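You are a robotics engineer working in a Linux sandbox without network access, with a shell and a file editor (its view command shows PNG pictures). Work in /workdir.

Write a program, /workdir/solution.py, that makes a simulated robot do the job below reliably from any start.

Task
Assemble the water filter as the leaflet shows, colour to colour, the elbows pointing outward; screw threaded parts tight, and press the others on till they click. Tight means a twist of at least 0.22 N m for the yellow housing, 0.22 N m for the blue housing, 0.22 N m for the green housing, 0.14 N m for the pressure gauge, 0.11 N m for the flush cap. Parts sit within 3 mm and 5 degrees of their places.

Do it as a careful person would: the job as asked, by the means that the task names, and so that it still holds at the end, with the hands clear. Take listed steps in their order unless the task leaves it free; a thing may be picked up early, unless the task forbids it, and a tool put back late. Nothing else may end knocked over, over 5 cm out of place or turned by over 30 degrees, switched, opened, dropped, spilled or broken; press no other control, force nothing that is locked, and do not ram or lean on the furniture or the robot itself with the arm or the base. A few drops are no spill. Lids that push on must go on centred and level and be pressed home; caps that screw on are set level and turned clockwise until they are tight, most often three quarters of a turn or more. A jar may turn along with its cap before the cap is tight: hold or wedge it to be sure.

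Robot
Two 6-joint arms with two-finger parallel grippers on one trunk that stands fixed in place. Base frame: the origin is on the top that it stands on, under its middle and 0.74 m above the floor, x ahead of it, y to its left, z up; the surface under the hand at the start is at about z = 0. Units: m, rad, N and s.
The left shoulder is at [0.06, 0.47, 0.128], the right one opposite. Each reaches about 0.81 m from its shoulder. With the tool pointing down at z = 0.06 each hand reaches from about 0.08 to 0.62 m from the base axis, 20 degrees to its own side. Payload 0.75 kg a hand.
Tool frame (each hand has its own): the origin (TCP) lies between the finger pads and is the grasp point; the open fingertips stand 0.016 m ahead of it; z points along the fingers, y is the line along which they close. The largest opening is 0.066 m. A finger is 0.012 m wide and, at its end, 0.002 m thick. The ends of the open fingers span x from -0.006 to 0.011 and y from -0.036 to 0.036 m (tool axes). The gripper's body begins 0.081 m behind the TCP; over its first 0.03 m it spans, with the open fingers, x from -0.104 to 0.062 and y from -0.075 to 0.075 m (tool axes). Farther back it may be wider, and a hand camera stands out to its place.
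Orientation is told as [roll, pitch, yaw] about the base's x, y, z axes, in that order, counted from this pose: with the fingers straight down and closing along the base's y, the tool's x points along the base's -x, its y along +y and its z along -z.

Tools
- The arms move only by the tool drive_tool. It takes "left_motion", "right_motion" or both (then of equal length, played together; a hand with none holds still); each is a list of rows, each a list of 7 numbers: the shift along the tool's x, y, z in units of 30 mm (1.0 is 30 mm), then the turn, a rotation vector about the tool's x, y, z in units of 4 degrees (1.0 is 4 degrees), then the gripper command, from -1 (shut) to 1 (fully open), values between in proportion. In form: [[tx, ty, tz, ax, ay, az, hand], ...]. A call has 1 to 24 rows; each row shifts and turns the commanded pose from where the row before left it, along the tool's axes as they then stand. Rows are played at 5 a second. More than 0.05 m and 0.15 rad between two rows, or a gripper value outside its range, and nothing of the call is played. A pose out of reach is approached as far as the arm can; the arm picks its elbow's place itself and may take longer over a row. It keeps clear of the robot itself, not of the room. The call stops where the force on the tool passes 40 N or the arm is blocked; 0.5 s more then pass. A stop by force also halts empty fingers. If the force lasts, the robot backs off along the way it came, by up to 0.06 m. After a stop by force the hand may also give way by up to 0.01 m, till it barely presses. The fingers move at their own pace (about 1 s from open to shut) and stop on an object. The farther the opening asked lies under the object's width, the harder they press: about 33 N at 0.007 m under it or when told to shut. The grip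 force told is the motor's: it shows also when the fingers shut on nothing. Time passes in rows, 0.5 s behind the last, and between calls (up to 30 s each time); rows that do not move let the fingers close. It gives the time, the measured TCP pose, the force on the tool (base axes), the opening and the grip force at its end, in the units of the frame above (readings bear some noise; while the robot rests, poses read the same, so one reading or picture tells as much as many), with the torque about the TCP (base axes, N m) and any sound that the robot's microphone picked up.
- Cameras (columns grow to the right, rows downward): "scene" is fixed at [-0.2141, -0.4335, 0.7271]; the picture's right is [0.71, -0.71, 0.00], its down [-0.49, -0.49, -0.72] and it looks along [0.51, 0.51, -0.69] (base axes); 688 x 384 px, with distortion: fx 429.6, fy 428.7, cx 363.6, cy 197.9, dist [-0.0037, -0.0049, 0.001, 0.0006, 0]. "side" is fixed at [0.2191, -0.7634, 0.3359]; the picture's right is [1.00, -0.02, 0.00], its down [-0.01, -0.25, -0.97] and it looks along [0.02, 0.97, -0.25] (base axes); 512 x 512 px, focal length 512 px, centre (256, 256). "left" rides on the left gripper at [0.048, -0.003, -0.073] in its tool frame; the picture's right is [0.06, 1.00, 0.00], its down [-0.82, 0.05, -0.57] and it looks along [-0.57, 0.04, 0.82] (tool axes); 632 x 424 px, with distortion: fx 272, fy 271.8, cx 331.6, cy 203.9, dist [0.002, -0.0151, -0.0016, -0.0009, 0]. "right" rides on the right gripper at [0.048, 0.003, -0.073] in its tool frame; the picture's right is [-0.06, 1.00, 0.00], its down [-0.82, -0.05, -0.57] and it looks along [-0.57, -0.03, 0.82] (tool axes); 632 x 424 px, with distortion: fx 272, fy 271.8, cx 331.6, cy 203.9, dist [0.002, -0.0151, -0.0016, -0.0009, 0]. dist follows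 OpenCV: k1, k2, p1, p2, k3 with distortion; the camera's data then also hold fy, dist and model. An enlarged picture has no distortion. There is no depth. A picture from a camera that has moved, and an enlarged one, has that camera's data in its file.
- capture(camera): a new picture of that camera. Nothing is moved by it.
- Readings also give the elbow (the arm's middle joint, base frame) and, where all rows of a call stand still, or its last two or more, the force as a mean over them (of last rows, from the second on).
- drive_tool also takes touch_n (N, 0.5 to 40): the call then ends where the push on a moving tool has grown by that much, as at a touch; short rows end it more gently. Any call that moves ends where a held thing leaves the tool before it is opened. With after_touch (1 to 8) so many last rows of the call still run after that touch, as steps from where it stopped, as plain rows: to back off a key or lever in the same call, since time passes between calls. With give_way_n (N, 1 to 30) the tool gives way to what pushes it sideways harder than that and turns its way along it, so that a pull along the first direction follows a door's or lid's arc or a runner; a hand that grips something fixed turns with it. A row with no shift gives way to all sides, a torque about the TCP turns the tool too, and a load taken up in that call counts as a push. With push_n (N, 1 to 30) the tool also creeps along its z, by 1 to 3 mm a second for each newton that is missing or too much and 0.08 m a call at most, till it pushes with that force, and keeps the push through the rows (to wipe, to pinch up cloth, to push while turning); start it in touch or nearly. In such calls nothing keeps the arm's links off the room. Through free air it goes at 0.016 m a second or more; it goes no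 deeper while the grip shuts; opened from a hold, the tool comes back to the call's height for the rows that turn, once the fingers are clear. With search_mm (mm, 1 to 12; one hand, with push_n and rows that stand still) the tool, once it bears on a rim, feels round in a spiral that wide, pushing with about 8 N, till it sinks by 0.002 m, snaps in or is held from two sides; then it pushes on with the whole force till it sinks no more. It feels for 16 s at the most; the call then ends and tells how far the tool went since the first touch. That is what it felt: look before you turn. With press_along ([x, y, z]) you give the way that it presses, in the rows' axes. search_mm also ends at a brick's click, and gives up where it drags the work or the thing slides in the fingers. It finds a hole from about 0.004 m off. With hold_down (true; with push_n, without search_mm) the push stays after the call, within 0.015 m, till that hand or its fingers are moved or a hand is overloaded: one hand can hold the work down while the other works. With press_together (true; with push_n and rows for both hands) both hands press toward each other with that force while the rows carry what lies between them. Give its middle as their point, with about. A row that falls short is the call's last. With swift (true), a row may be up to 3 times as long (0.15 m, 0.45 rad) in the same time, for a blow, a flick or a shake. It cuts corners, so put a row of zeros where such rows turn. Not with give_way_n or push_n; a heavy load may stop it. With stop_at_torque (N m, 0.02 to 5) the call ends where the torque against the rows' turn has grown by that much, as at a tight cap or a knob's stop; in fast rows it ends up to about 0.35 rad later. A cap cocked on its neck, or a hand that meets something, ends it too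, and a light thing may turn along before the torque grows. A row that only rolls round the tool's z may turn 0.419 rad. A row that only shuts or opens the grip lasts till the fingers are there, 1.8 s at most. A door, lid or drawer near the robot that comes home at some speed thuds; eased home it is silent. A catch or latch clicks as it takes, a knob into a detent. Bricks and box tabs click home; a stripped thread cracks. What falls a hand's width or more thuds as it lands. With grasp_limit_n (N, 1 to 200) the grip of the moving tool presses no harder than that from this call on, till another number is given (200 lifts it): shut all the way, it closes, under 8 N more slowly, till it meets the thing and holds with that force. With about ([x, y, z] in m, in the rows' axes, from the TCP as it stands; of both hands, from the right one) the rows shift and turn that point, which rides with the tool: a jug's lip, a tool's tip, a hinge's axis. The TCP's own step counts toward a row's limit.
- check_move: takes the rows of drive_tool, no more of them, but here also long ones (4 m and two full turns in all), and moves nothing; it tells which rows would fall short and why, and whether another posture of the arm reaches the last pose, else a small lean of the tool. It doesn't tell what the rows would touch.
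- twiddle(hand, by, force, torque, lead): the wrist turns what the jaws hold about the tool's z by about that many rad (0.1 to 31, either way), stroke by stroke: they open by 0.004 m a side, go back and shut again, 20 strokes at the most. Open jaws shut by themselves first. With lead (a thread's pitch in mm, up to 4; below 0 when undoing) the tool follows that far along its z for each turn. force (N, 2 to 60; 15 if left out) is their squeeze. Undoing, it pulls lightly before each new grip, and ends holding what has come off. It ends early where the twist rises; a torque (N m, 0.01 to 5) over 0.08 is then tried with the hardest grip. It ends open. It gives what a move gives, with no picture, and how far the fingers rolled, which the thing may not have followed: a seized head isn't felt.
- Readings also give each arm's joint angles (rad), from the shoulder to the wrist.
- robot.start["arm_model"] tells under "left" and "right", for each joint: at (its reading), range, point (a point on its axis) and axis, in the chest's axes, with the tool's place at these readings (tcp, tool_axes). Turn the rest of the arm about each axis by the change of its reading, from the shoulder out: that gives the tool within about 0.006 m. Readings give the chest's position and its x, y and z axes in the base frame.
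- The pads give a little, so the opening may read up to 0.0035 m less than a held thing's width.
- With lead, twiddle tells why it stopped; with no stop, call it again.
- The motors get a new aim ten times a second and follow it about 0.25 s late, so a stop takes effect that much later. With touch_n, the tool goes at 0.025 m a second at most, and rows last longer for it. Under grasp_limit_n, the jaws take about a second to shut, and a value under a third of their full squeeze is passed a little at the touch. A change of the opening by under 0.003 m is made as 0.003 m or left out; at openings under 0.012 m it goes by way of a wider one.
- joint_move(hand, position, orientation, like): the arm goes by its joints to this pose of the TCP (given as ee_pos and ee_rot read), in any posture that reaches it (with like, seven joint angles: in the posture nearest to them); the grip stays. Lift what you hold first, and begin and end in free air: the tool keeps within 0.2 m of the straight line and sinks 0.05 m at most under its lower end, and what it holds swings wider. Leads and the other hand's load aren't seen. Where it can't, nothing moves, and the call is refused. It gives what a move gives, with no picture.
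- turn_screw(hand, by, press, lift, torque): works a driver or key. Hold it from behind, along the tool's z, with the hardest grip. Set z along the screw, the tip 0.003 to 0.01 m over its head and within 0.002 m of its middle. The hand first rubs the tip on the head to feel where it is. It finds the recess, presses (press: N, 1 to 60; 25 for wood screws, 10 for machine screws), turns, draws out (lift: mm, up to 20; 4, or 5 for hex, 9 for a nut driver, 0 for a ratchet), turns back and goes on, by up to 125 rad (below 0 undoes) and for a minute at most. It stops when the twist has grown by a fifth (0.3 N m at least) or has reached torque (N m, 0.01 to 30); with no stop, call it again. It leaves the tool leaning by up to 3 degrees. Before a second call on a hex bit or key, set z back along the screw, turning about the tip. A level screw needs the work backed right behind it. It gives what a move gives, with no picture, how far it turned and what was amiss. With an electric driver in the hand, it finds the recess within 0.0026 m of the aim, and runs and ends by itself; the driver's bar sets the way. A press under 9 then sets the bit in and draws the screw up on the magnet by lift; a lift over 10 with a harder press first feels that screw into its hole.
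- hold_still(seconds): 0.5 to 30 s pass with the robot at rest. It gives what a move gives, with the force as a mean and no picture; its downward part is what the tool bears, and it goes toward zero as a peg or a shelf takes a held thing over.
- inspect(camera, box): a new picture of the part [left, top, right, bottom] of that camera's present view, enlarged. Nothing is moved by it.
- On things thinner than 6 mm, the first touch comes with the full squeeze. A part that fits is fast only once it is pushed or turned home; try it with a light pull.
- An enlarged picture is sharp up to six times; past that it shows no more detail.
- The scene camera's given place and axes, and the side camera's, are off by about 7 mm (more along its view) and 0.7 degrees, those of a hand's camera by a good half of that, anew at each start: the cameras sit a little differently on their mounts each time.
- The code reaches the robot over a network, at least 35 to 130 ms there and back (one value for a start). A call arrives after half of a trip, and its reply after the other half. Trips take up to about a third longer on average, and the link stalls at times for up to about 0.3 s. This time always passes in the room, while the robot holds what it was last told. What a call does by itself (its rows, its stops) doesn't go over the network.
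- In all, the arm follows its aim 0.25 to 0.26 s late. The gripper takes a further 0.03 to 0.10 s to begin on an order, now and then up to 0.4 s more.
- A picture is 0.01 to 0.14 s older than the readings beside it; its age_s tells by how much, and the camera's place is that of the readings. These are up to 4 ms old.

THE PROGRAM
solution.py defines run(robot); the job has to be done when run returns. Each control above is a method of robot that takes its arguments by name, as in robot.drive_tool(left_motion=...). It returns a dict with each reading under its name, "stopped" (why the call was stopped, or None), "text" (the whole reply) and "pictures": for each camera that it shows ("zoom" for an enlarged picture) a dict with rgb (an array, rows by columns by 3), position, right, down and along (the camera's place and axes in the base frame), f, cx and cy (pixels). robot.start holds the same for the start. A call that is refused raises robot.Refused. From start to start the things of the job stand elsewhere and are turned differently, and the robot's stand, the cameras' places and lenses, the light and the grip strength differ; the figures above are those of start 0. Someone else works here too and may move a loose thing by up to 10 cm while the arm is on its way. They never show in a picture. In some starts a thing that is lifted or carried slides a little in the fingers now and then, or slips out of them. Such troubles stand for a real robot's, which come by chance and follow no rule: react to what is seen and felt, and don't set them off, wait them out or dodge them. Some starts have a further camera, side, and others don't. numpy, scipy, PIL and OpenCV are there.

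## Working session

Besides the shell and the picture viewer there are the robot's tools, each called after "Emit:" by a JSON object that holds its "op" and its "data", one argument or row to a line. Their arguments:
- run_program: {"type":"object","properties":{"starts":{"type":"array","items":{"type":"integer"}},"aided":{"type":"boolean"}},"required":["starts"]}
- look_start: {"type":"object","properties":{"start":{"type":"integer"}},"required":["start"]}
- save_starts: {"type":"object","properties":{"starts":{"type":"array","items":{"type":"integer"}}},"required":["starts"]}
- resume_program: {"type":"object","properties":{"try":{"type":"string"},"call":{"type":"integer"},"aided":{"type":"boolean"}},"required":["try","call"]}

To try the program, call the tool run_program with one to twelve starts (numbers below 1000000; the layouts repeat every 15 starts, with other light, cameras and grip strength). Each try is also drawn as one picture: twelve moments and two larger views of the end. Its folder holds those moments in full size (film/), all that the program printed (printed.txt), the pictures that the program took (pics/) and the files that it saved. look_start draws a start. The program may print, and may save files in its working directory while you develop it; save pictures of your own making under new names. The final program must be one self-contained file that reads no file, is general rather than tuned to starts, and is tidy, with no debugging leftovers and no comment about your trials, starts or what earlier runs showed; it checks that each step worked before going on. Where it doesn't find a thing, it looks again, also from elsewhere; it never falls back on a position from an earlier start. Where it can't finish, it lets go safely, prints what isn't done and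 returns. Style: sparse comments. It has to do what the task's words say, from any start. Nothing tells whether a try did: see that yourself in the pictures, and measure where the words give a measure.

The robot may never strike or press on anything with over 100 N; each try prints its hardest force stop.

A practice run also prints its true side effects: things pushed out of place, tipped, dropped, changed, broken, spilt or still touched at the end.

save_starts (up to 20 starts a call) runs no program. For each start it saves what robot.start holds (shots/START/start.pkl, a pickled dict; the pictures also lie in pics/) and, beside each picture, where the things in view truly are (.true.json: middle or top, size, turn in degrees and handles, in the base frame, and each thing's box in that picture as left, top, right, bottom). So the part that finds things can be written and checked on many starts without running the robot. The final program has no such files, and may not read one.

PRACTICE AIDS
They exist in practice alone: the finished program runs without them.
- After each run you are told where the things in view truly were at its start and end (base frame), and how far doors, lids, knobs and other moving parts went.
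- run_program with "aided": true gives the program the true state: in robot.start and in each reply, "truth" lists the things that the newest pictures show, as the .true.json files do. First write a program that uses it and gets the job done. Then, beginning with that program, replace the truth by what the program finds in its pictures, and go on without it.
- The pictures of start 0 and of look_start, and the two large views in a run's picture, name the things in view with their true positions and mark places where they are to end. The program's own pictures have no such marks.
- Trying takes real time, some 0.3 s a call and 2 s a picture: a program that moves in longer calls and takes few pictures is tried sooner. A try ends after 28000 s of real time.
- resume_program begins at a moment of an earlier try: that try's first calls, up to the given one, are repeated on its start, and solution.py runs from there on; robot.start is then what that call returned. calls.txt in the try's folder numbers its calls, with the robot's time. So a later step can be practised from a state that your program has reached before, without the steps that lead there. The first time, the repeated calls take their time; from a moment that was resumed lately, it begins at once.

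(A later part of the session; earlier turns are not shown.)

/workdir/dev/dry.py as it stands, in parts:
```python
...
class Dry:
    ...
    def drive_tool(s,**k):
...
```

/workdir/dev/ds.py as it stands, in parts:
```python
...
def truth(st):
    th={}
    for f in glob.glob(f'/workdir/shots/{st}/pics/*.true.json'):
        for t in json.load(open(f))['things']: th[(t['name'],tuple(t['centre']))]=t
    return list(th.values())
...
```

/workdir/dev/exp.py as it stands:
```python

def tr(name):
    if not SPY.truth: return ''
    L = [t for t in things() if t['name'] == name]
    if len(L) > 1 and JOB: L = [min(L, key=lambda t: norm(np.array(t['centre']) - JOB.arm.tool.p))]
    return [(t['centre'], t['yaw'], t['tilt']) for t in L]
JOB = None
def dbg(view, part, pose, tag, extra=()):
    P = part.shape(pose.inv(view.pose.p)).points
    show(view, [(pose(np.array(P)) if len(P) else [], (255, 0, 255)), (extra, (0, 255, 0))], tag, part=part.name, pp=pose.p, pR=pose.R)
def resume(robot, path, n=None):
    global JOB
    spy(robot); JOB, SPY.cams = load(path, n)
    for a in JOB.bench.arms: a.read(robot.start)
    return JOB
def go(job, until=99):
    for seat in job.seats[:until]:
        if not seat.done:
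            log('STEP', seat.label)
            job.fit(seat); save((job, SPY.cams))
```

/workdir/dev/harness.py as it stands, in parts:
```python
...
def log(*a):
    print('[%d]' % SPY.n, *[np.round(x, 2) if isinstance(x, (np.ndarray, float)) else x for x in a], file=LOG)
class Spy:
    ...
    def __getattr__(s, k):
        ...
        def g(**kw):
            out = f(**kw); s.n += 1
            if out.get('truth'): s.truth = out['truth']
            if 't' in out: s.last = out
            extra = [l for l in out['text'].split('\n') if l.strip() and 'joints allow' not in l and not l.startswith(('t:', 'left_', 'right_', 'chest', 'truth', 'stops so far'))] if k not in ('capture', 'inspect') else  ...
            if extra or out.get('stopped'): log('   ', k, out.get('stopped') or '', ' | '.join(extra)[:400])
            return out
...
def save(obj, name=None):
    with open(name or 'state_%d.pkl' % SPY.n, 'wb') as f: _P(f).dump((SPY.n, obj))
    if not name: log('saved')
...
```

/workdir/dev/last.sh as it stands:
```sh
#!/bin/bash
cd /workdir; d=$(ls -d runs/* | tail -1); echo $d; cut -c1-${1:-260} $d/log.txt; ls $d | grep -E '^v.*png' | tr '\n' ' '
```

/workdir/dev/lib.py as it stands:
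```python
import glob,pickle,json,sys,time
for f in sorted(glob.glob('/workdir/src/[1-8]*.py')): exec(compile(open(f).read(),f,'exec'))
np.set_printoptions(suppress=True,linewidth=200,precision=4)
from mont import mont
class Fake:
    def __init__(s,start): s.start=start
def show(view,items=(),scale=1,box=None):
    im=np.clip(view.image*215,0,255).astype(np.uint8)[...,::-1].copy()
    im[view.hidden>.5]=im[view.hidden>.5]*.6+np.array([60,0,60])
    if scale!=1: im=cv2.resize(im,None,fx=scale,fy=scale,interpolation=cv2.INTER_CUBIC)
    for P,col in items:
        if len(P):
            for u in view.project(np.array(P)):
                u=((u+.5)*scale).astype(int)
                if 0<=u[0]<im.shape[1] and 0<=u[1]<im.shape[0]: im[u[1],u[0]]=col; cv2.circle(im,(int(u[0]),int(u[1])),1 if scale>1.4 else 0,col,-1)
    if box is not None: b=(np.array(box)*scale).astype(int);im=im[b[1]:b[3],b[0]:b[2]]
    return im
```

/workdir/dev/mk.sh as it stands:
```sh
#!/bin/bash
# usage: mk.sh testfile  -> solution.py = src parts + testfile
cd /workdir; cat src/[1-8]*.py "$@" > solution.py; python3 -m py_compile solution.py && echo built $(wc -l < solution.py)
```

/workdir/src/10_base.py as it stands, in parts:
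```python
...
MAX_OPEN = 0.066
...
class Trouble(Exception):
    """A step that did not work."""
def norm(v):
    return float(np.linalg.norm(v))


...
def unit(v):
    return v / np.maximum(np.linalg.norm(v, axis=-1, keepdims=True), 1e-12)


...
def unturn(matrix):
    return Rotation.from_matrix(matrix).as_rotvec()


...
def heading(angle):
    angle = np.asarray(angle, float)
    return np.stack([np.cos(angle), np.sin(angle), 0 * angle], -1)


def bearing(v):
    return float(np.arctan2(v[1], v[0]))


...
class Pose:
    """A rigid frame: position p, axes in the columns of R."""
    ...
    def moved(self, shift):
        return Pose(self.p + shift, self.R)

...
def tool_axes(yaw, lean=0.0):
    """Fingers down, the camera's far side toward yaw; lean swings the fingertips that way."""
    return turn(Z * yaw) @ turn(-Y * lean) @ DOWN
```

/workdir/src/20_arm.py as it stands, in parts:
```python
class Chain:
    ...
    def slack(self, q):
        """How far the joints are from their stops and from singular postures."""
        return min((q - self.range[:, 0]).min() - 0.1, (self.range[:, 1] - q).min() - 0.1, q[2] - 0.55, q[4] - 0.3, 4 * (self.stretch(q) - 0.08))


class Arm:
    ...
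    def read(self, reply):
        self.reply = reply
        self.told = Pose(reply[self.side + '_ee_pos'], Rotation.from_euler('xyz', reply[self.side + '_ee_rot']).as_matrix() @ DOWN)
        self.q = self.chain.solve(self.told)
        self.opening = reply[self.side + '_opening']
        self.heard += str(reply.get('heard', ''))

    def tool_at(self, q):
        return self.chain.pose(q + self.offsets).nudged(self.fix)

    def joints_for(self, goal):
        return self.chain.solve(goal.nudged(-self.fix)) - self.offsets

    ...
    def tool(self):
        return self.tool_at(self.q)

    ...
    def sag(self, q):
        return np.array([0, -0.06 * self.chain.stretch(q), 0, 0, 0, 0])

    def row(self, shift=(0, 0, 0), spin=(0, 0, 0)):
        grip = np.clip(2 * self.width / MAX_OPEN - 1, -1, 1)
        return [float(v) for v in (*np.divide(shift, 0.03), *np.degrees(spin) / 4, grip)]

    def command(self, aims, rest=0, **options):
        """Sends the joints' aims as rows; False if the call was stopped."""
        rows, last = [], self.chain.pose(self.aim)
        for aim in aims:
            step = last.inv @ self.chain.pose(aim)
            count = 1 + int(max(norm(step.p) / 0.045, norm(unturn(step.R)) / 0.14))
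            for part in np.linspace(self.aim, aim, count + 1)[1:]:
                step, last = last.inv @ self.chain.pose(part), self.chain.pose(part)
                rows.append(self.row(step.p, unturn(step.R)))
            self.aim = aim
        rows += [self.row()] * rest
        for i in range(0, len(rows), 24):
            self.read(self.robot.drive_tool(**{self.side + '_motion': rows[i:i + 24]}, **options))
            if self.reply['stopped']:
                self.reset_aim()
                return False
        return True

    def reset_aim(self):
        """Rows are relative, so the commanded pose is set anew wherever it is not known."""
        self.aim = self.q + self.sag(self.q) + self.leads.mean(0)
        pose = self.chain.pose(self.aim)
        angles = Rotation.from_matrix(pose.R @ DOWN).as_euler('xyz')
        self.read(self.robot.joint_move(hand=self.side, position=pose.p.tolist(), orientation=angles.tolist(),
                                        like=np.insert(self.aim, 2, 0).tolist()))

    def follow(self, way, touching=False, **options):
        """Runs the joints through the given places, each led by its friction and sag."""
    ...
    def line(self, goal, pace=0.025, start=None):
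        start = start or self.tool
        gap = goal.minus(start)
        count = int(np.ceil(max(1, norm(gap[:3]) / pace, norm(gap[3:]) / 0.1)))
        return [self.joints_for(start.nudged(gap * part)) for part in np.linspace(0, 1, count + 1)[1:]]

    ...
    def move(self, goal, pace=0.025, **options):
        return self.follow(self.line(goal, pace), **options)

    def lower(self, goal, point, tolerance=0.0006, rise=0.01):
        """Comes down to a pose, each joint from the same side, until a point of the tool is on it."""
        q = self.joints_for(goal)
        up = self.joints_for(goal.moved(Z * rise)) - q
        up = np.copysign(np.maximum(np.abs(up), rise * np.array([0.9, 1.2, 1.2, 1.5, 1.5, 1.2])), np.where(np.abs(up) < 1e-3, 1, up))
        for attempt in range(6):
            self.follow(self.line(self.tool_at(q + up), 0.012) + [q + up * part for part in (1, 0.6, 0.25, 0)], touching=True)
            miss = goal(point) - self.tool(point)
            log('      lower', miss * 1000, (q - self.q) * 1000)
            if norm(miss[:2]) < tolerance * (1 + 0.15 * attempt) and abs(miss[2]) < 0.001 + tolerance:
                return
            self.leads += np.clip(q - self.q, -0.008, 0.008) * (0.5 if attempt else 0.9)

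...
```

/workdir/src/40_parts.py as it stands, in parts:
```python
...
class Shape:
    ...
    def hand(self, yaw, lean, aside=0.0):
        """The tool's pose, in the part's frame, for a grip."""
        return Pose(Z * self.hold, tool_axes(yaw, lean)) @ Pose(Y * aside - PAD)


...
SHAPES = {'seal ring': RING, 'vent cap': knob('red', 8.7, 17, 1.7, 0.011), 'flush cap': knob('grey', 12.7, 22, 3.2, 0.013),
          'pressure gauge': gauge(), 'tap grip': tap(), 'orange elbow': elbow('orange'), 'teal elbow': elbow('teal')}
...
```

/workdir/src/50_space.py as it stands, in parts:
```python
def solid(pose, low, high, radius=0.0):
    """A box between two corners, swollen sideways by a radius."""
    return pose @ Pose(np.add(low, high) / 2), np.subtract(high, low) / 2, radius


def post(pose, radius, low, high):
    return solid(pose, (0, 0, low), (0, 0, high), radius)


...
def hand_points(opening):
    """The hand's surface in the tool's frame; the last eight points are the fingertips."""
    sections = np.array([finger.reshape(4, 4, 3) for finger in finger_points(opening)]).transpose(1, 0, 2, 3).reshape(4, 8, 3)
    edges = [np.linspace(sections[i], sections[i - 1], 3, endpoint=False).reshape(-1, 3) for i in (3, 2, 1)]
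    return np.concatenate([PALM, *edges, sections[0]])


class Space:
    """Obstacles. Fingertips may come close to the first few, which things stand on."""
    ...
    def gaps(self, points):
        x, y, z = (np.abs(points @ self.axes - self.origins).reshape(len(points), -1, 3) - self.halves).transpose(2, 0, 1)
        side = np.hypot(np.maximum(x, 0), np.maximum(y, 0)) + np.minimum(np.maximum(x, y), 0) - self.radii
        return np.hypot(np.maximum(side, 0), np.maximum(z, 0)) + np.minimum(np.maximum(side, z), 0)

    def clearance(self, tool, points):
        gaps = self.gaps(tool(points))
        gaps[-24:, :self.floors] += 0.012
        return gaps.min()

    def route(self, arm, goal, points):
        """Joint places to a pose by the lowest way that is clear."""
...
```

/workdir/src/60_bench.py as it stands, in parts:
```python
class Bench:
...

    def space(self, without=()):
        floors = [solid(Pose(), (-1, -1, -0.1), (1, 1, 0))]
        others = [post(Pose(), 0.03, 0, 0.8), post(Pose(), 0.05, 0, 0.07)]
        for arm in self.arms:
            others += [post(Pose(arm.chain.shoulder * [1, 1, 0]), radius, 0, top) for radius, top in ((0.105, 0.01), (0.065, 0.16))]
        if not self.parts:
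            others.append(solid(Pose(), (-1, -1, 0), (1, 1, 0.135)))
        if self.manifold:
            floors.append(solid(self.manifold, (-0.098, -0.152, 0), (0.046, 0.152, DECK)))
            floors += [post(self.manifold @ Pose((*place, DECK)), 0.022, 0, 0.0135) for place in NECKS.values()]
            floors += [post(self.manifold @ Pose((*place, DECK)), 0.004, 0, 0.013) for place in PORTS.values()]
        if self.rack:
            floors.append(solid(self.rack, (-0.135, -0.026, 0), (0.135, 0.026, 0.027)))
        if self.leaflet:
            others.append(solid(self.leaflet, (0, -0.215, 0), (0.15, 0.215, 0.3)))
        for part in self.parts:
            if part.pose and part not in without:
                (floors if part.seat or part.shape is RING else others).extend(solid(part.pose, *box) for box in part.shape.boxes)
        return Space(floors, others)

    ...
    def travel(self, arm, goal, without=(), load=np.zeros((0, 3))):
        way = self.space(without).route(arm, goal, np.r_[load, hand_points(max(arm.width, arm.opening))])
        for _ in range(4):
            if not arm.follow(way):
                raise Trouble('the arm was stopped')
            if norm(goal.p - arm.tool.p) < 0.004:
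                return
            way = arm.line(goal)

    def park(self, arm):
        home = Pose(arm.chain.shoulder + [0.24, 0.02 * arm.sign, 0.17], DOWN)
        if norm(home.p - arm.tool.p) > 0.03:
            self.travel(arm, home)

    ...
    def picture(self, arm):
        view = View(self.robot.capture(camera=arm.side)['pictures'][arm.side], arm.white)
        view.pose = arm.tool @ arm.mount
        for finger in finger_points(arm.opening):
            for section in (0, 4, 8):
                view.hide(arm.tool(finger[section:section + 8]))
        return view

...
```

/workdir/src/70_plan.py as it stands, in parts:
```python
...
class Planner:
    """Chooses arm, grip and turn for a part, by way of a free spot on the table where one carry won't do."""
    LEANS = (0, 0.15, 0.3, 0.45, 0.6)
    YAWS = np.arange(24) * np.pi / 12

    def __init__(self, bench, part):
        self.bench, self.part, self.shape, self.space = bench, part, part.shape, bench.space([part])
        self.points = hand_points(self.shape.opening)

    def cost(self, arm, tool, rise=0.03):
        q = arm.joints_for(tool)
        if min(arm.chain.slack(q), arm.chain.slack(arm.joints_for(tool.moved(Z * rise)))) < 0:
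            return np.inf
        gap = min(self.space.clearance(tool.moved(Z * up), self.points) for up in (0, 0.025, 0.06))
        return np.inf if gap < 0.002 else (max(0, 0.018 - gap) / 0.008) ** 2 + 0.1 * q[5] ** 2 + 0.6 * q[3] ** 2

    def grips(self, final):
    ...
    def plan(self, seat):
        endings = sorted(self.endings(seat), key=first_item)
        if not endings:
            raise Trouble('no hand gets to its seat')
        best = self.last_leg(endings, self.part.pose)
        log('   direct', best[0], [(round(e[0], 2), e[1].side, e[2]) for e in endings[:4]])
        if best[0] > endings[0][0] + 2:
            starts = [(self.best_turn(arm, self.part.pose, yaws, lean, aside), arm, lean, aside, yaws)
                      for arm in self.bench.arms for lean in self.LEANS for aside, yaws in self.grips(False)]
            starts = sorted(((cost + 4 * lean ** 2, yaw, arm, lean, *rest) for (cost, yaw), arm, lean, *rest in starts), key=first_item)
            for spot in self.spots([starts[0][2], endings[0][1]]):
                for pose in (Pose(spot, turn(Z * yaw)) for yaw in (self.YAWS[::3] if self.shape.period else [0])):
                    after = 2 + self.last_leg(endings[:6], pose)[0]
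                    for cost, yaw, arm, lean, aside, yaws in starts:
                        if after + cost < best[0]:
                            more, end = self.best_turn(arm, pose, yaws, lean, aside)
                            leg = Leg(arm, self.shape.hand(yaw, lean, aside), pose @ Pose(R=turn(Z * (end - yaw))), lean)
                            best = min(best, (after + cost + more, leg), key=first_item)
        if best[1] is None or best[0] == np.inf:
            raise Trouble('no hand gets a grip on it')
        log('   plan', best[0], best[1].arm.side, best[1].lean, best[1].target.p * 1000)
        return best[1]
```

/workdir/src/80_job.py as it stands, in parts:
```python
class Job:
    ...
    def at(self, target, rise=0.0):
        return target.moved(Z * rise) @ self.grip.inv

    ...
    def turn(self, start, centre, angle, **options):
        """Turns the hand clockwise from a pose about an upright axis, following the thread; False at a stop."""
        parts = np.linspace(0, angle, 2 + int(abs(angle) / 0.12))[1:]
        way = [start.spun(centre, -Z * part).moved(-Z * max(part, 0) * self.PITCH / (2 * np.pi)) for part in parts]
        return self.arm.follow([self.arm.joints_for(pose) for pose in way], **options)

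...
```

```bash
cd /workdir; cat dev/ds.py | head -40; python3 - <<'E'
import sys; sys.path.insert(0,'/workdir/dev')
from ds import *
for st in range(15):
    T=truth(st)
    L=[]
    for t in T:
        c=np.array(t['centre']); d=min(norm(c[:2]-(.06,.47)),norm(c[:2]-(.06,-.47))); m=norm(c[:2])
        if d<.21 or m<.2: L.append(f"{t['name']} {c[0]:.2f},{c[1]:.2f} sh{d:.3f} mast{m:.2f}")
    print(st,len(T),' | '.join(L))
E
```

```text
from lib import *
def truth(st):
    th={}
    for f in glob.glob(f'/workdir/shots/{st}/pics/*.true.json'):
        for t in json.load(open(f))['things']: th[(t['name'],tuple(t['centre']))]=t
    return list(th.values())
def tpose(t):
    y=np.radians(t['yaw'])+{'orange elbow':np.pi,'tap grip':np.pi/2}.get(t['name'],0)
    return Pose([*t['centre'][:2],t['foot_top_z'][0]],turn(Z*y))
def calviews(st):
    D=pickle.load(open(f'/workdir/runs/005_start{st}/cal.pkl','rb'));rb=Fake(D['start'])
    A={s:Arm(rb,s) for s in SIDES}
    for s,a in A.items(): a.mount=a.told.inv@View(rb.start['pictures'][s]).pose
    cal=Calibration(A.values());V=[]
    for n,i in enumerate([i+k for i in range(26) for k in (0,26)]):
        l=D['log'][i];a=A[l['h']];a.read(l['r']);v=View(l['pic']);v.pose=a.tool@a.mount
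        m=search_manifold(v) if n<4 else cal.manifold
        if cal.manifold is None: cal.manifold=Pose(m.p*[1,1,0],turn(Z*bearing(m.R[:,0])))
        balance_on_deck(v,m);f=Fit(v,lambda e:DISCS,m,[.01]*3+[.05]*3,(10,5,2,2),v.pose.p)
        v.rel=f.pose.inv@v.pose;v.arm=a;cal.add(a,v.rel,f.information);V.append(v)
    for v in V:
        v.pose=cal.manifold@v.rel;v.tool=v.pose@v.arm.mount.inv
        for P in finger_points(.066): v.hide(v.tool(P))
    return cal,V
0 16 vent cap 0.10,-0.15 sh0.326 mast0.18 | teal elbow 0.13,0.31 sh0.170 mast0.34 | pressure gauge 0.04,0.33 sh0.142 mast0.33
1 16 vent cap 0.15,-0.08 sh0.401 mast0.17 | pressure gauge 0.20,0.35 sh0.189 mast0.40
2 16 
3 16 vent cap 0.15,-0.28 sh0.208 mast0.32
4 16 pressure gauge 0.14,0.34 sh0.157 mast0.37
5 16 vent cap 0.14,-0.11 sh0.366 mast0.18 | teal elbow 0.20,0.33 sh0.199 mast0.38
6 16 vent cap 0.15,-0.08 sh0.398 mast0.17
7 16 vent cap 0.16,-0.11 sh0.377 mast0.19 | pressure gauge 0.11,0.29 sh0.186 mast0.31
8 16 pressure gauge 0.15,0.35 sh0.152 mast0.38
9 16 vent cap 0.14,-0.12 sh0.362 mast0.18
10 16 vent cap 0.13,-0.10 sh0.381 mast0.16 | vent cap 0.13,-0.30 sh0.180 mast0.33
11 16 pressure gauge 0.11,0.27 sh0.207 mast0.29
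12 16 vent cap 0.11,-0.05 sh0.423 mast0.12
13 16 vent cap 0.14,-0.09 sh0.388 mast0.16
14 16 vent cap 0.14,-0.10 sh0.382 mast0.17 | tap grip 0.12,0.13 sh0.345 mast0.18
```

```bash
cd /workdir; cat > dev/sc3.py <<'E'
import sys; sys.path.insert(0,'/workdir/dev')
from sc1 import *
HP=hand_points(0.0374); c=Pose(sh*[1,1,0])
def test(name,solids,mast):
    sp=Space([],solids); g=np.array([sp.gaps(Pose(p,R)(HP)).min() for m,p,R,_,_ in D if m==mast]); print(name,np.percentile(g*1000,[0,1,5,25,50,75,95,99,100]).round(1))
for r,t in ((.1,.08),(.098,.075),(.095,.08)):
    test(f'base {r} {t}',[post(c,r,0,t),post(c,.065,0,.16)],False)
    test(f'base {r} {t}',[post(c,r,0,t),post(c,.055,0,.12)],False)
    test(f'box',[solid(c,(-.028,-.016,0),(.016,.016,t),r-.02),post(c,.055,0,.12)],False)
test('mast',[post(Pose(),.03,0,.8),post(Pose(),.05,0,.07)],True)
for r,t in ((.04,.07),(.035,.08),(.035,.1)):
  for r2 in (.01,.02,.03):
    test(f'mast {r} {t} {r2}',[post(Pose((.012,0,0),turn(-Y*.3)),r2,0,.8),post(Pose(),r,0,t)],True)
E
python3 dev/sc3.py
```

```text
base 0.1 0.08 [-36.5 -34.  -26.3  -3.8   6.7  12.2  17.8  23.8  28.1]
base 0.1 0.08 [-7.6 -1.5  2.   5.7  9.7 13.6 19.2 63.8 68.2]
box [-5.  -1.1  2.3  6.4 10.  13.  18.8 63.8 68.2]
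base 0.098 0.075 [-36.5 -34.  -26.3  -3.6   8.9  15.2  21.1  23.9  28.1]
base 0.098 0.075 [-5.6 -1.   2.3  8.9 13.2 16.8 23.  63.8 68.2]
box [-5.  -0.8  2.6  9.6 13.4 16.4 22.6 63.8 68.2]
base 0.095 0.08 [-36.5 -34.  -26.3  -3.4   9.4  15.5  21.3  23.9  28.1]
base 0.095 0.08 [-5.  -0.3  2.6  8.4 12.9 17.5 23.2 63.8 68.2]
box [-5.  -0.1  2.7  8.7 13.4 17.1 22.7 63.8 68.2]
mast [-29.6 -29.  -27.7 -24.2 -17.6  -6.6   0.4   4.9  10.3]
mast 0.04 0.07 0.01 [-10.4  -9.9  -5.    2.5   9.9  14.3  20.7  22.7  32.3]
mast 0.04 0.07 0.02 [-14.7 -11.5  -8.4  -0.5   3.8   8.8  14.2  21.8  30.8]
mast 0.04 0.07 0.03 [-24.7 -21.5 -16.3  -7.7  -2.3   2.   10.   14.1  26.3]
mast 0.035 0.08 0.01 [-8.4 -7.  -3.7  3.5  8.6 14.2 20.2 22.6 32.6]
mast 0.035 0.08 0.02 [-14.7 -11.5  -7.    0.1   4.1   7.9  13.8  20.4  32.6]
mast 0.035 0.08 0.03 [-24.7 -21.5 -16.3  -7.   -2.2   2.5  10.8  16.1  26.3]
mast 0.035 0.1 0.01 [-13.6  -8.5  -6.3  -3.4   4.   12.4  19.8  22.   28.8]
mast 0.035 0.1 0.02 [-14.7 -11.7  -7.6  -4.6   0.7   5.6  11.2  15.4  28.8]
mast 0.035 0.1 0.03 [-24.7 -21.5 -16.3  -7.4  -4.7  -0.4   5.2  15.4  26.3]
```

```bash
cd /workdir; python3 - <<'E'
s=open('src/20_arm.py').read()
s=s.replace('''            if self.reply['stopped']:
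                self.reset_aim()
                return False
        return True
''','''            if self.reply['stopped'] or 'out of reach' in self.reply['text']:
                self.reset_aim()
                return False
        return True

    def allows(self, pose, width):
        """Whether the robot comes down to a pose, with a little to spare, or stops short of its own body."""
        pose = pose.moved(0.002 * (unit((self.chain.shoulder - pose.p) * [1, 1, 0]) - Z))
        high, low = self.joints_for(Pose((*pose.p[:2], 0.17), pose.R)), self.joints_for(pose)
        poses = [self.chain.pose(q) for q in (*np.linspace(self.aim, high, 5), low + self.sag(low) + self.leads.mean(0))]
        steps = [a.inv @ b for a, b in zip(poses, poses[1:])]
        rows = [self.row(step.p, unturn(step.R))[:6] + [2 * width / MAX_OPEN - 1] for step in steps]
        return 'fall short' not in self.robot.check_move(**{self.side + '_motion': rows})['text']
''')
s=s.replace('''        return self.follow(self.line(goal, pace), **options)
''','''        if not self.follow(self.line(goal, pace), **options):
            raise Trouble('the arm was stopped')
''')
s=s.replace('''            self.follow(self.line(self.tool_at(q + up), 0.012) + [q + up * part for part in (1, 0.6, 0.25, 0)], touching=True)
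''','''            if not self.follow(self.line(self.tool_at(q + up), 0.012) + [q + up * part for part in (1, 0.6, 0.25, 0)], touching=True):
                raise Trouble('the arm was stopped')
''')
open('src/20_arm.py','w').write(s)
s=open('src/60_bench.py').read()
s=s.replace('''        others = [post(Pose(), 0.03, 0, 0.8), post(Pose(), 0.05, 0, 0.07)]
        for arm in self.arms:
            others += [post(Pose(arm.chain.shoulder * [1, 1, 0]), radius, 0, top) for radius, top in ((0.105, 0.01), (0.065, 0.16))]
''','''        others = self.body()
''')
s=s.replace('''    def space(self, without=()):
''','''    def body(self):
        """The mast and the arms' feet, with most of the margin that the robot keeps to them."""
        feet = [post(Pose(arm.chain.shoulder * [1, 1, 0]), radius, 0, top) for arm in self.arms for radius, top in ((0.098, 0.078), (0.058, 0.135))]
        return [post(Pose(X * 0.012, turn(-Y * 0.3)), 0.02, 0, 0.8), post(Pose(), 0.04, 0, 0.07), *feet]

    def space(self, without=()):
''')
open('src/60_bench.py','w').write(s)
s=open('src/70_plan.py').read()
s=s.replace('''        self.points = hand_points(self.shape.opening)
''','''        self.points, self.body, self.allowed = hand_points(self.shape.opening), Space([], bench.body()), {}
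''')
s=s.replace('''        return np.inf if gap < 0.002 else (max(0, 0.018 - gap) / 0.008) ** 2 + 0.1 * q[5] ** 2 + 0.6 * q[3] ** 2
''','''        if gap < 0.002:
            return np.inf
        if self.body.clearance(tool, self.points) < 0.024:
            if q.tobytes() not in self.allowed:
                self.allowed[q.tobytes()] = arm.allows(tool, self.shape.opening)
            if not self.allowed[q.tobytes()]:
                return np.inf
        return (max(0, 0.018 - gap) / 0.008) ** 2 + 0.1 * q[5] ** 2 + 0.6 * q[3] ** 2
''')
s=s.replace("LEANS = (0, 0.15, 0.3, 0.45, 0.6)","LEANS = (0, 0.15, 0.3, 0.45, 0.6, 0.75)")
open('src/70_plan.py','w').write(s)
E
cat > dev/e5.py <<'E'
def screw(self, seat, aim, lean):
    arm, part, home = self.arm, self.part, self.bench.manifold @ seat.local
    save((self, SPY.cams, aim, lean), 'scr_%d.pkl' % SPY.n)
    for k in range(10):
        arm.move(self.at(aim, seat.entry - 0.006 - .001 * k), 0.002, touching=True, rest=1)
        log('   down', (arm.tool(self.grip.p) - home.p) * 1000, arm.force)
    view = self.bench.picture(arm); dbg(view, part, arm.tool @ self.grip, 'down')
    raise Trouble('end')
def run(robot):
    job = resume(robot, '028_start6/state_478.pkl'); b = job.bench
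    Job.screw = screw
    try: go(job, 13)
    except Trouble as e: log('TROUBLE', e)
E
dev/mk.sh dev/harness.py dev/exp.py dev/e5.py
```

```text
built 1316
```

Emit:
{"op": "resume_program", "data": {
  "try": "028_start6",
  "call": 478
}}

```text
start 6: the program ran to its end; ended at 799 s after 14 calls; force stops 0; side effects: none; picture: runs/031_start6/film.png
truly, at the start (base frame, m): seal ring middle [0.422, 0.154, 0.029], turned -77.0 degrees; seal ring middle [0.442, 0.068, 0.029], turned -77.0 degrees; seal ring middle [0.461, -0.018, 0.029], turned -77.0 degrees; yellow cartridge middle [0.403, 0.361, 0.05], turned -109.0 degrees; yellow housing middle [0.545, -0.158, 0.063], turned -74.0 degrees; vent cap middle [0.154, -0.083, 0.009], turned -65.0 degrees; blue cartridge middle [0.264, 0.342, 0.05], turned -124.0 degrees; blue housing middle [0.454, -0.214, 0.063], turned -113.0 degrees; vent cap middle [0.368, -0.246, 0.009], turned -98.0 degrees; green cartridge middle [0.484, 0.233, 0.05], turned -83.0 degrees; green housing middle [0.337, -0.183, 0.063], turned -62.0 degrees; vent cap middle [0.24, -0.167, 0.009], turned -70.0 degrees; orange elbow middle [0.307, 0.28, 0.019], turned -157.0 degrees; teal elbow middle [0.413, 0.257, 0.019], turned 25.0 degrees; tap grip middle [0.16, 0.16, 0.015], turned 11.0 degrees; pressure gauge middle [0.131, 0.238, 0.016], turned -120.0 degrees
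truly, at the end (base frame, m): seal ring middle [0.312, 0.132, 0.038], turned -140.0 degrees; seal ring middle [0.311, 0.041, 0.038], turned -155.0 degrees; seal ring middle [0.313, -0.052, 0.038], turned -26.0 degrees; yellow cartridge middle [0.312, 0.132, 0.087], turned -150.0 degrees; yellow housing middle [0.312, 0.132, 0.103], turned 157.0 degrees; vent cap middle [0.312, 0.132, 0.165], turned -42.0 degrees; blue cartridge middle [0.312, 0.04, 0.086], turned -150.0 degrees; blue housing middle [0.312, 0.04, 0.103], turned 91.0 degrees; vent cap middle [0.312, -0.052, 0.165], turned -75.0 degrees; green cartridge middle [0.312, -0.052, 0.086], turned -150.0 degrees; green housing middle [0.312, -0.052, 0.103], turned 103.0 degrees; vent cap middle [0.312, 0.04, 0.165], turned -75.0 degrees; orange elbow middle [0.307, 0.28, 0.019], turned -157.0 degrees; teal elbow middle [0.413, 0.257, 0.019], turned 25.0 degrees; tap grip middle [0.16, 0.16, 0.015], turned 11.0 degrees; pressure gauge middle [0.131, 0.238, 0.016], turned -120.0 degrees
```

```bash
cd /workdir; dev/last.sh 170
```

```text
runs/031_start6
[478] STEP flush cap
[479]     check_move  left hand would fall short: row 5 (row 5: the arm would meet the robot's body; short by 0.063 m and 0.017 rad; no clear posture reaches the last pos
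[480]     check_move  left hand would fall short: row 5 (row 5: the arm would meet the robot's body; short by 0.081 m and 0.017 rad; no clear posture reaches the last pos
[481]     check_move  every row is in reach
[482]     check_move  left hand would fall short: row 5 (row 5: the arm would meet the robot's body; short by 0.079 m and 0.017 rad; no clear posture reaches the last pos
[483]     check_move  left hand would fall short: row 5 (row 5: the arm would meet the robot's body; short by 0.086 m and 0.035 rad; no clear posture reaches the last pos
[484]     check_move  every row is in reach
[485]     check_move  left hand would fall short: row 5 (row 5: the arm would meet the robot's body; short by 0.078 m and 0.017 rad; no clear posture reaches the last pos
[485]    direct 4.13 [(2.82, 'left', 0.3), (2.82, 'right', 0.3), (2.82, 'left', 0.45), (2.82, 'right', 0.45)]
[485]    plan 4.13 left 0.45 [240.81 -19.73  36.02]
[490]    see [-0.68  0.57 -0.57  0.    0.   -0.  ] 87 0.87
[491]     drive_tool  left hand out of reach, approached as far as the arm can: row 1 (row 1: the arm would meet the robot's body; short by 0.003 m and 0.0 rad)
[492] TROUBLE the arm was stopped
v0490_see.png 
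```

```bash
cd /workdir; cat > dev/e5.py <<'E'
def run(robot):
    job = resume(robot, '028_start6/state_478.pkl'); b = job.bench
    arm = b.arms[0]; arm.robot = robot; body = Space([], b.body())
    for name, P in (('flush cap', Pose([.175, .412, 0])), ('pressure gauge', Pose([.04, .329, 0]))):
      sh = SHAPES[name]; out = unit((P.p - arm.chain.shoulder) * [1, 1, 0])
      for lean in (0, .3, .45, .6, .75, .9):
        L = []
        for yaw in (np.pi - .9, np.pi - .6, np.pi - .3, np.pi, np.pi + .3, np.pi + .6, np.pi+.9, 0):
            tool = P @ sh.hand(bearing(out) + yaw, lean)
            sl = arm.chain.slack(arm.joints_for(tool))
            if sl < -.1: L.append('  -  '); continue
            res = []
            for w in ((sh.opening, 0.01) if yaw == np.pi else (sh.opening,)):
                lo, hi = -.04, .04
                for _ in range(5):
                    m = (lo + hi) / 2
                    if arm.allows(tool.moved(-out * m), w): lo = m
                    else: hi = m
                res.append(round(lo * 1000 + 2))
            L.append('%s g%d s%.2f' % (res, body.clearance(tool, hand_points(sh.opening)) * 1000, sl))
        log(name, lean, ' | '.join(L))
E
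dev/mk.sh dev/harness.py dev/exp.py dev/e5.py
```

```text
built 1324
```

Emit:
{"op": "resume_program", "data": {
  "try": "028_start6",
  "call": 478
}}

```text
start 6: the program ran to its end; ended at 810 s after 345 calls; force stops 0; side effects: none; picture: runs/032_start6/film.png
truly, at the start (base frame, m): seal ring middle [0.422, 0.154, 0.029], turned -77.0 degrees; seal ring middle [0.442, 0.068, 0.029], turned -77.0 degrees; seal ring middle [0.461, -0.018, 0.029], turned -77.0 degrees; yellow cartridge middle [0.403, 0.361, 0.05], turned -109.0 degrees; yellow housing middle [0.545, -0.158, 0.063], turned -74.0 degrees; vent cap middle [0.154, -0.083, 0.009], turned -65.0 degrees; blue cartridge middle [0.264, 0.342, 0.05], turned -124.0 degrees; blue housing middle [0.454, -0.214, 0.063], turned -113.0 degrees; vent cap middle [0.368, -0.246, 0.009], turned -98.0 degrees; green cartridge middle [0.484, 0.233, 0.05], turned -83.0 degrees; green housing middle [0.337, -0.183, 0.063], turned -62.0 degrees; vent cap middle [0.24, -0.167, 0.009], turned -70.0 degrees; orange elbow middle [0.307, 0.28, 0.019], turned -157.0 degrees; teal elbow middle [0.413, 0.257, 0.019], turned 25.0 degrees; tap grip middle [0.16, 0.16, 0.015], turned 11.0 degrees; pressure gauge middle [0.131, 0.238, 0.016], turned -120.0 degrees
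truly, at the end (base frame, m): seal ring middle [0.312, 0.132, 0.038], turned -140.0 degrees; seal ring middle [0.311, 0.041, 0.038], turned -155.0 degrees; seal ring middle [0.313, -0.052, 0.038], turned -26.0 degrees; yellow cartridge middle [0.312, 0.132, 0.087], turned -150.0 degrees; yellow housing middle [0.312, 0.132, 0.103], turned 157.0 degrees; vent cap middle [0.312, 0.132, 0.165], turned -42.0 degrees; blue cartridge middle [0.312, 0.04, 0.086], turned -150.0 degrees; blue housing middle [0.312, 0.04, 0.103], turned 91.0 degrees; vent cap middle [0.312, -0.052, 0.165], turned -75.0 degrees; green cartridge middle [0.312, -0.052, 0.086], turned -150.0 degrees; green housing middle [0.312, -0.052, 0.103], turned 103.0 degrees; vent cap middle [0.312, 0.04, 0.165], turned -75.0 degrees; orange elbow middle [0.307, 0.28, 0.019], turned -157.0 degrees; teal elbow middle [0.413, 0.257, 0.019], turned 25.0 degrees; tap grip middle [0.16, 0.16, 0.015], turned 11.0 degrees; pressure gauge middle [0.131, 0.238, 0.016], turned -120.0 degrees
```

```bash
cd /workdir; dev/last.sh 220
```

```text
runs/032_start6
[478] flush cap 0 [-38] g-19 s0.19 | [-33] g-13 s0.19 | [-28] g-10 s0.08 |   -   | [-28] g-10 s0.14 | [-33] g-13 s0.19 | [-38] g-19 s0.19 | [-10] g4 s0.19
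[478] flush cap 0.3 [-28] g-9 s0.26 | [-13] g0 s0.10 | [0] g13 s-0.06 |   -   | [2] g13 s0.01 | [-10] g0 s0.17 | [-23] g-9 s0.31 | [-38] g-19 s-0.06
[478] flush cap 0.45 [-20] g-3 s0.14 | [-6] g7 s0.02 |   -   |   -   | [4] g17 s-0.03 | [-3] g7 s0.09 | [-13] g-3 s0.22 |   -  
[478] flush cap 0.6 [-13] g1 s0.06 | [-6] g10 s-0.03 |   -   |   -   | [4] g16 s-0.05 | [0] g10 s0.04 | [-6] g1 s0.14 |   -  
[478] flush cap 0.75 [-13] g4 s0.00 | [-8] g9 s-0.07 |   -   |   -   | [2] g16 s-0.07 | [0] g9 s0.01 | [-3] g4 s0.08 |   -  
[478] flush cap 0.9 [-13] g5 s-0.04 | [-8] g9 s-0.10 |   -   |   -   | [2] g16 s-0.08 | [0] g9 s-0.02 | [-3] g5 s0.03 |   -  
[478] pressure gauge 0 [-26] g-8 s0.24 | [-18] g-2 s0.24 | [-6] g0 s0.07 |   -   | [-3] g1 s0.16 | [-18] g-2 s0.24 | [-26] g-8 s0.24 | [2] g19 s0.24
[478] pressure gauge 0.3 [-13] g-1 s0.28 | [0] g11 s0.11 | [12] g26 s-0.06 |   -   | [17] g26 s0.02 | [4] g11 s0.19 | [-6] g-1 s0.37 | [-38] g-6 s-0.01
[478] pressure gauge 0.45 [-8] g5 s0.17 | [7] g18 s0.04 | [17] g29 s-0.10 |   -   | [20] g29 s-0.01 | [14] g18 s0.12 | [2] g5 s0.25 |   -  
[478] pressure gauge 0.6 [0] g10 s0.09 | [7] g20 s-0.01 |   -   |   -   | [20] g29 s-0.04 | [14] g20 s0.07 | [12] g10 s0.17 |   -  
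[478] pressure gauge 0.75 [0] g13 s0.03 | [7] g20 s-0.05 |   -   |   -   | [20] g29 s-0.06 | [14] g20 s0.03 | [12] g13 s0.11 |   -  
[478] pressure gauge 0.9 [0] g13 s-0.01 | [4] g20 s-0.08 |   -   |   -   | [20] g29 s-0.07 | [14] g20 s0.00 | [12] g13 s0.07 |   -  
```

```bash
cd /workdir; sed -i 's/for lean in (0, .3, .45, .6, .75, .9):/for lean in (-.15, -.3, -.45, -.6):/; s/for yaw in (np.pi - .9.*:$/for yaw in (-.5, -.25, 0, .25, .5):/; s/if yaw == np.pi else/if yaw == .5 else/' dev/e5.py; dev/mk.sh dev/harness.py dev/exp.py dev/e5.py
```

```text
built 1324
```

Emit:
{"op": "resume_program", "data": {
  "try": "028_start6",
  "call": 478
}}

```text
start 6: the program ran to its end; ended at 802 s after 240 calls; force stops 0; side effects: none; picture: runs/033_start6/film.png
truly, at the start (base frame, m): seal ring middle [0.422, 0.154, 0.029], turned -77.0 degrees; seal ring middle [0.442, 0.068, 0.029], turned -77.0 degrees; seal ring middle [0.461, -0.018, 0.029], turned -77.0 degrees; yellow cartridge middle [0.403, 0.361, 0.05], turned -109.0 degrees; yellow housing middle [0.545, -0.158, 0.063], turned -74.0 degrees; vent cap middle [0.154, -0.083, 0.009], turned -65.0 degrees; blue cartridge middle [0.264, 0.342, 0.05], turned -124.0 degrees; blue housing middle [0.454, -0.214, 0.063], turned -113.0 degrees; vent cap middle [0.368, -0.246, 0.009], turned -98.0 degrees; green cartridge middle [0.484, 0.233, 0.05], turned -83.0 degrees; green housing middle [0.337, -0.183, 0.063], turned -62.0 degrees; vent cap middle [0.24, -0.167, 0.009], turned -70.0 degrees; orange elbow middle [0.307, 0.28, 0.019], turned -157.0 degrees; teal elbow middle [0.413, 0.257, 0.019], turned 25.0 degrees; tap grip middle [0.16, 0.16, 0.015], turned 11.0 degrees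; pressure gauge middle [0.131, 0.238, 0.016], turned -120.0 degrees
truly, at the end (base frame, m): seal ring middle [0.312, 0.132, 0.038], turned -140.0 degrees; seal ring middle [0.311, 0.041, 0.038], turned -155.0 degrees; seal ring middle [0.313, -0.052, 0.038], turned -26.0 degrees; yellow cartridge middle [0.312, 0.132, 0.087], turned -150.0 degrees; yellow housing middle [0.312, 0.132, 0.103], turned 157.0 degrees; vent cap middle [0.312, 0.132, 0.165], turned -42.0 degrees; blue cartridge middle [0.312, 0.04, 0.086], turned -150.0 degrees; blue housing middle [0.312, 0.04, 0.103], turned 91.0 degrees; vent cap middle [0.312, -0.052, 0.165], turned -75.0 degrees; green cartridge middle [0.312, -0.052, 0.086], turned -150.0 degrees; green housing middle [0.312, -0.052, 0.103], turned 103.0 degrees; vent cap middle [0.312, 0.04, 0.165], turned -75.0 degrees; orange elbow middle [0.307, 0.28, 0.019], turned -157.0 degrees; teal elbow middle [0.413, 0.257, 0.019], turned 25.0 degrees; tap grip middle [0.16, 0.16, 0.015], turned 11.0 degrees; pressure gauge middle [0.131, 0.238, 0.016], turned -120.0 degrees
```

```bash
cd /workdir; dev/last.sh 220
```

```text
runs/033_start6
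[478] flush cap -0.15 [-20] g-5 s0.27 | [-10] g5 s0.28 | [-3] g12 s0.28 | [-10] g5 s0.28 | [-20, -20] g-5 s0.27
[478] flush cap -0.3 [-10] g3 s0.35 | [0] g14 s0.36 | [4] g21 s0.36 | [-3] g14 s0.36 | [-8, -8] g3 s0.35
[478] flush cap -0.45 [-8] g11 s0.42 | [-3] g18 s0.44 | [2] g24 s0.44 | [0] g18 s0.44 | [-6, -6] g11 s0.42
[478] flush cap -0.6 [-8] g12 s0.50 | [-3] g17 s0.52 | [2] g23 s0.52 | [0] g17 s0.52 | [-6, -6] g12 s0.50
[478] pressure gauge -0.15 [-8] g8 s0.33 | [4] g19 s0.34 | [12] g28 s0.34 | [7] g19 s0.33 | [-3, -3] g8 s0.33
[478] pressure gauge -0.3 [2] g16 s0.40 | [10] g28 s0.42 | [17] g37 s0.42 | [14] g28 s0.42 | [10, 10] g16 s0.40
[478] pressure gauge -0.45 [4] g23 s0.48 | [10] g31 s0.50 | [17] g39 s0.50 | [14] g31 s0.50 | [10, 10] g23 s0.48
[478] pressure gauge -0.6 [4] g23 s0.55 | [10] g30 s0.57 | [17] g38 s0.58 | [14] g30 s0.57 | [12, 12] g23 s0.55
```

```bash
cd /workdir; python3 - <<'E'
s=open('src/20_arm.py').read()
s=s.replace('''        """Sends the joints' aims as rows; False if the call was stopped."""''','''        """Sends the joints' aims as rows; False if the arm fell short or stopped at a torque."""''')
s=s.replace('''            self.read(self.robot.drive_tool(**{self.side + '_motion': rows[i:i + 24]}, **options))
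            if self.reply['stopped'] or 'out of reach' in self.reply['text']:
                self.reset_aim()
                return False
''','''            reply = self.robot.drive_tool(**{self.side + '_motion': rows[i:i + 24]}, **options)
            self.read(reply)
            if reply['stopped'] or 'out of reach' in reply['text']:
                self.reset_aim()
                if reply['stopped'] and 'torque grew' not in reply['stopped']:
                    raise Trouble('the hand was stopped')
                return False
''')
s=s.replace("def allows(self, pose, width):","def allows(self, pose):").replace("self.row(step.p, unturn(step.R))[:6] + [2 * width / MAX_OPEN - 1] for","self.row(step.p, unturn(step.R)) for")
s=s.replace('''        if not self.follow(self.line(goal, pace), **options):
            raise Trouble('the arm was stopped')
''','''        self.follow(self.line(goal, pace), **options)
''')
s=s.replace('''            if not self.follow(self.line(self.tool_at(q + up), 0.012) + [q + up * part for part in (1, 0.6, 0.25, 0)], touching=True):
                raise Trouble('the arm was stopped')
''','''            if not self.follow(self.line(self.tool_at(q + up), 0.012) + [q + up * part for part in (1, 0.6, 0.25, 0)], touching=True):
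                up = up / 3
                continue
''').replace('''            miss = goal(point) - self.tool(point)
            log('      lower\'''','''            miss = goal(point) - self.tool(point)
            log('      lower\'''')
open('src/20_arm.py','w').write(s)
s=open('src/60_bench.py').read()
a=s.index("        way = self.space(without).route"); b=s.index("    def park")
s=s[:a]+'''        for _ in range(4):
            near = norm(goal.p - arm.tool.p) < 0.012 and norm(goal.R - arm.tool.R) < 0.1
            arm.follow(arm.line(goal) if near else self.space(without).route(arm, goal, np.r_[load, hand_points(max(arm.width, arm.opening))]))
            if norm(goal.p - arm.tool.p) < 0.004:
                return
        if norm(goal.p - arm.tool.p) > 0.008:
            raise Trouble('the hand does not get there')

'''+s[b:]
open('src/60_bench.py','w').write(s)
s=open('src/70_plan.py').read()
s=s.replace('''        if self.body.clearance(tool, self.points) < 0.024:
''','''        margin = self.body.clearance(tool, self.points)
        if margin < 0.028:
''').replace("arm.allows(tool, self.shape.opening)","arm.allows(tool)")
s=s.replace("return (max(0, 0.018 - gap) / 0.008) ** 2 + 0.1","return (max(0, 0.018 - gap) / 0.008) ** 2 + (max(0, 0.028 - margin) / 0.005) ** 2 + 0.1")
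s=s.replace("LEANS = (0, 0.15, 0.3, 0.45, 0.6, 0.75)","LEANS = (0, 0.15, 0.3, 0.45, 0.6)").replace("for arm in self.bench.arms for lean in self.LEANS for aside","for arm in self.bench.arms for lean in (*self.LEANS, -0.4) for aside")
open('src/70_plan.py','w').write(s)
s=open('src/40_parts.py').read()
s=s.replace("Pose(Z * self.hold, tool_axes(yaw, lean))","Pose(Z * self.hold + heading(yaw) * 0.003 * (lean < 0), tool_axes(yaw, lean))")
open('src/40_parts.py','w').write(s)
s=open('dev/harness.py').read()
s=s.replace("if k not in ('capture', 'inspect')","if k not in ('capture', 'inspect', 'check_move')")
open('dev/harness.py','w').write(s)
E
cat > dev/e5.py <<'E'
def screw(self, seat, aim, lean):
    arm, part, home = self.arm, self.part, self.bench.manifold @ seat.local
    save((self, SPY.cams, aim, lean), 'scr_%d.pkl' % SPY.n)
    for k in range(10):
        arm.move(self.at(aim, seat.entry - 0.006 - .001 * k), 0.002, touching=True, rest=1)
        log('   down', (arm.tool(self.grip.p) - home.p) * 1000, arm.force)
    view = self.bench.picture(arm); dbg(view, part, arm.tool @ self.grip, 'down')
    raise Trouble('end')
def run(robot):
    job = resume(robot, '028_start6/state_478.pkl'); b = job.bench
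    Job.screw = screw
    try: go(job, 13)
    except Trouble as e: log('TROUBLE', e)
E
dev/mk.sh dev/harness.py dev/exp.py dev/e5.py
```

```text
built 1320
```

Emit:
{"op": "resume_program", "data": {
  "try": "028_start6",
  "call": 478
}}

```text
start 6: the program ran to its end; ended at 844 s after 92 calls; force stops 0; side effects: prefilter flush is still touched; picture: runs/034_start6/film.png
truly, at the start (base frame, m): seal ring middle [0.422, 0.154, 0.029], turned -77.0 degrees; seal ring middle [0.442, 0.068, 0.029], turned -77.0 degrees; seal ring middle [0.461, -0.018, 0.029], turned -77.0 degrees; yellow cartridge middle [0.403, 0.361, 0.05], turned -109.0 degrees; yellow housing middle [0.545, -0.158, 0.063], turned -74.0 degrees; vent cap middle [0.154, -0.083, 0.009], turned -65.0 degrees; blue cartridge middle [0.264, 0.342, 0.05], turned -124.0 degrees; blue housing middle [0.454, -0.214, 0.063], turned -113.0 degrees; vent cap middle [0.368, -0.246, 0.009], turned -98.0 degrees; green cartridge middle [0.484, 0.233, 0.05], turned -83.0 degrees; green housing middle [0.337, -0.183, 0.063], turned -62.0 degrees; vent cap middle [0.24, -0.167, 0.009], turned -70.0 degrees; orange elbow middle [0.307, 0.28, 0.019], turned -157.0 degrees; teal elbow middle [0.413, 0.257, 0.019], turned 25.0 degrees; tap grip middle [0.16, 0.16, 0.015], turned 11.0 degrees; pressure gauge middle [0.131, 0.238, 0.016], turned -120.0 degrees
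truly, at the end (base frame, m): seal ring middle [0.312, 0.132, 0.038], turned -141.0 degrees; seal ring middle [0.311, 0.041, 0.038], turned -155.0 degrees; seal ring middle [0.312, -0.052, 0.038], turned -27.0 degrees; yellow cartridge middle [0.312, 0.132, 0.087], turned -150.0 degrees; yellow housing middle [0.312, 0.132, 0.103], turned 157.0 degrees; vent cap middle [0.312, 0.132, 0.165], turned -42.0 degrees; blue cartridge middle [0.312, 0.04, 0.086], turned -150.0 degrees; blue housing middle [0.312, 0.04, 0.103], turned 90.0 degrees; vent cap middle [0.312, -0.052, 0.165], turned -75.0 degrees; green cartridge middle [0.312, -0.052, 0.086], turned -150.0 degrees; green housing middle [0.312, -0.052, 0.103], turned 103.0 degrees; vent cap middle [0.312, 0.04, 0.165], turned -75.0 degrees; orange elbow middle [0.307, 0.28, 0.019], turned -157.0 degrees; teal elbow middle [0.413, 0.257, 0.019], turned 25.0 degrees; tap grip middle [0.16, 0.16, 0.015], turned 11.0 degrees; pressure gauge middle [0.131, 0.238, 0.016], turned -120.0 degrees
```

```bash
cd /workdir; dev/last.sh 170
```

```text
runs/034_start6
[478] STEP flush cap
[485]    direct 13.54 [(2.82, 'left', 0.3), (2.82, 'right', 0.3), (2.82, 'left', 0.45), (2.82, 'right', 0.45)]
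[528]    plan 5.71 left -0.4 [420. 360.   0.]
[531]    see [ 0.02  0.38 -0.37 -0.   -0.    0.  ] 70 0.97
[532]       lower [-1.09 -0.43 -0.59] [-0.39 -3.94  5.51  4.98 -5.77 -4.99]
[533]    see [-0.5   0.62 -0.1  -0.   -0.   -0.  ] 58 0.81
[534]    shut 25.0 [ 0.26  0.   -0.88 -0.   -3.38 -0.  ]
[536]    in hand [-0.09  0.12  0.54  0.17  1.15  0.  ] 33 0.73
[539]    in hand [-1.37  0.27  4.24  0.13  1.05  0.  ] 32 0.7
[543]    direct 2.84 [(2.82, 'left', 0.3), (2.82, 'right', 0.3), (2.82, 'left', 0.45), (2.82, 'right', 0.45)]
[543]    plan 2.84 left 0.3 [240.81 -19.73  36.02]
[546]    see [ 4.26  1.23  0.16  0.   -0.    0.  ] 81 0.84
[547]       lower [-0.43 -0.28  0.65] [-0.84 -3.83  3.55  6.64 -3.38 -8.95]
[548]    see [ 0.36 -0.15  0.19  0.   -0.   -0.  ] 69 0.7
[549]    shut 25.0 [-0.4   0.   -1.07 -0.   -1.3  -0.  ]
[551]    in hand [-0.37  0.08  0.58 -0.55  2.57  0.  ] 53 0.9
[554]    in hand [-0.03  0.03 -0.02 -0.62  2.45 -0.  ] 47 0.8
[554]    fix [-0.43 -0.94  0.16  2.28  1.72 -0.55] 80 0.93
[556]    in hand [ 0.07  0.01 -0.05 -0.45  0.01 -0.  ] 45 0.76
[556]    fix [-0.07 -0.07  0.31  0.85  0.85  1.57] 74 0.9
[557]       lower [-1.07  0.29 -1.34] [ 2.31  5.71 -5.11 -0.9   7.23 -1.14]
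[558]       lower [ 0.31 -0.55  0.08] [ 1.31  3.22 -5.25 -3.92  3.01  4.27]
[559]    touch [0.43 0.18 6.23] [ 0.  -1.3  3.1] 
[560]    down [0.68 0.77 3.97] [-0.6  6.1 -0.4]
[561]    down [0.56 0.64 3.95] [  2.5 -11.7  -1.1]
[562]    down [0.46 0.64 3.95] [  2.6 -12.   -1.6]
[563]    down [0.48 0.64 3.96] [  3.3 -12.9   2.5]
[564]    down [0.5  0.65 3.97] [  3.5 -13.1   0.6]
[565]    down [0.6  0.65 3.87] [ 0.9 -2.8  9.9]
[566]    down [0.63 0.66 3.8 ] [ 0.8 -3.6 11.5]
[567]    down [0.69 0.7  3.81] [ 0.9 -5.3 14.4]
[568]    down [0.69 0.7  3.71] [-2.8  6.9 11. ]
[569]    down [0.69 0.7  3.71] [-1.2  5.1  9.4]
[570] TROUBLE end
v0531_see.png v0533_see.png v0536_hand.png v0539_hand.png v0546_see.png v0548_see.png v0551_hand.png v0554_hand.png v0556_hand.png v0570_down.png 
```

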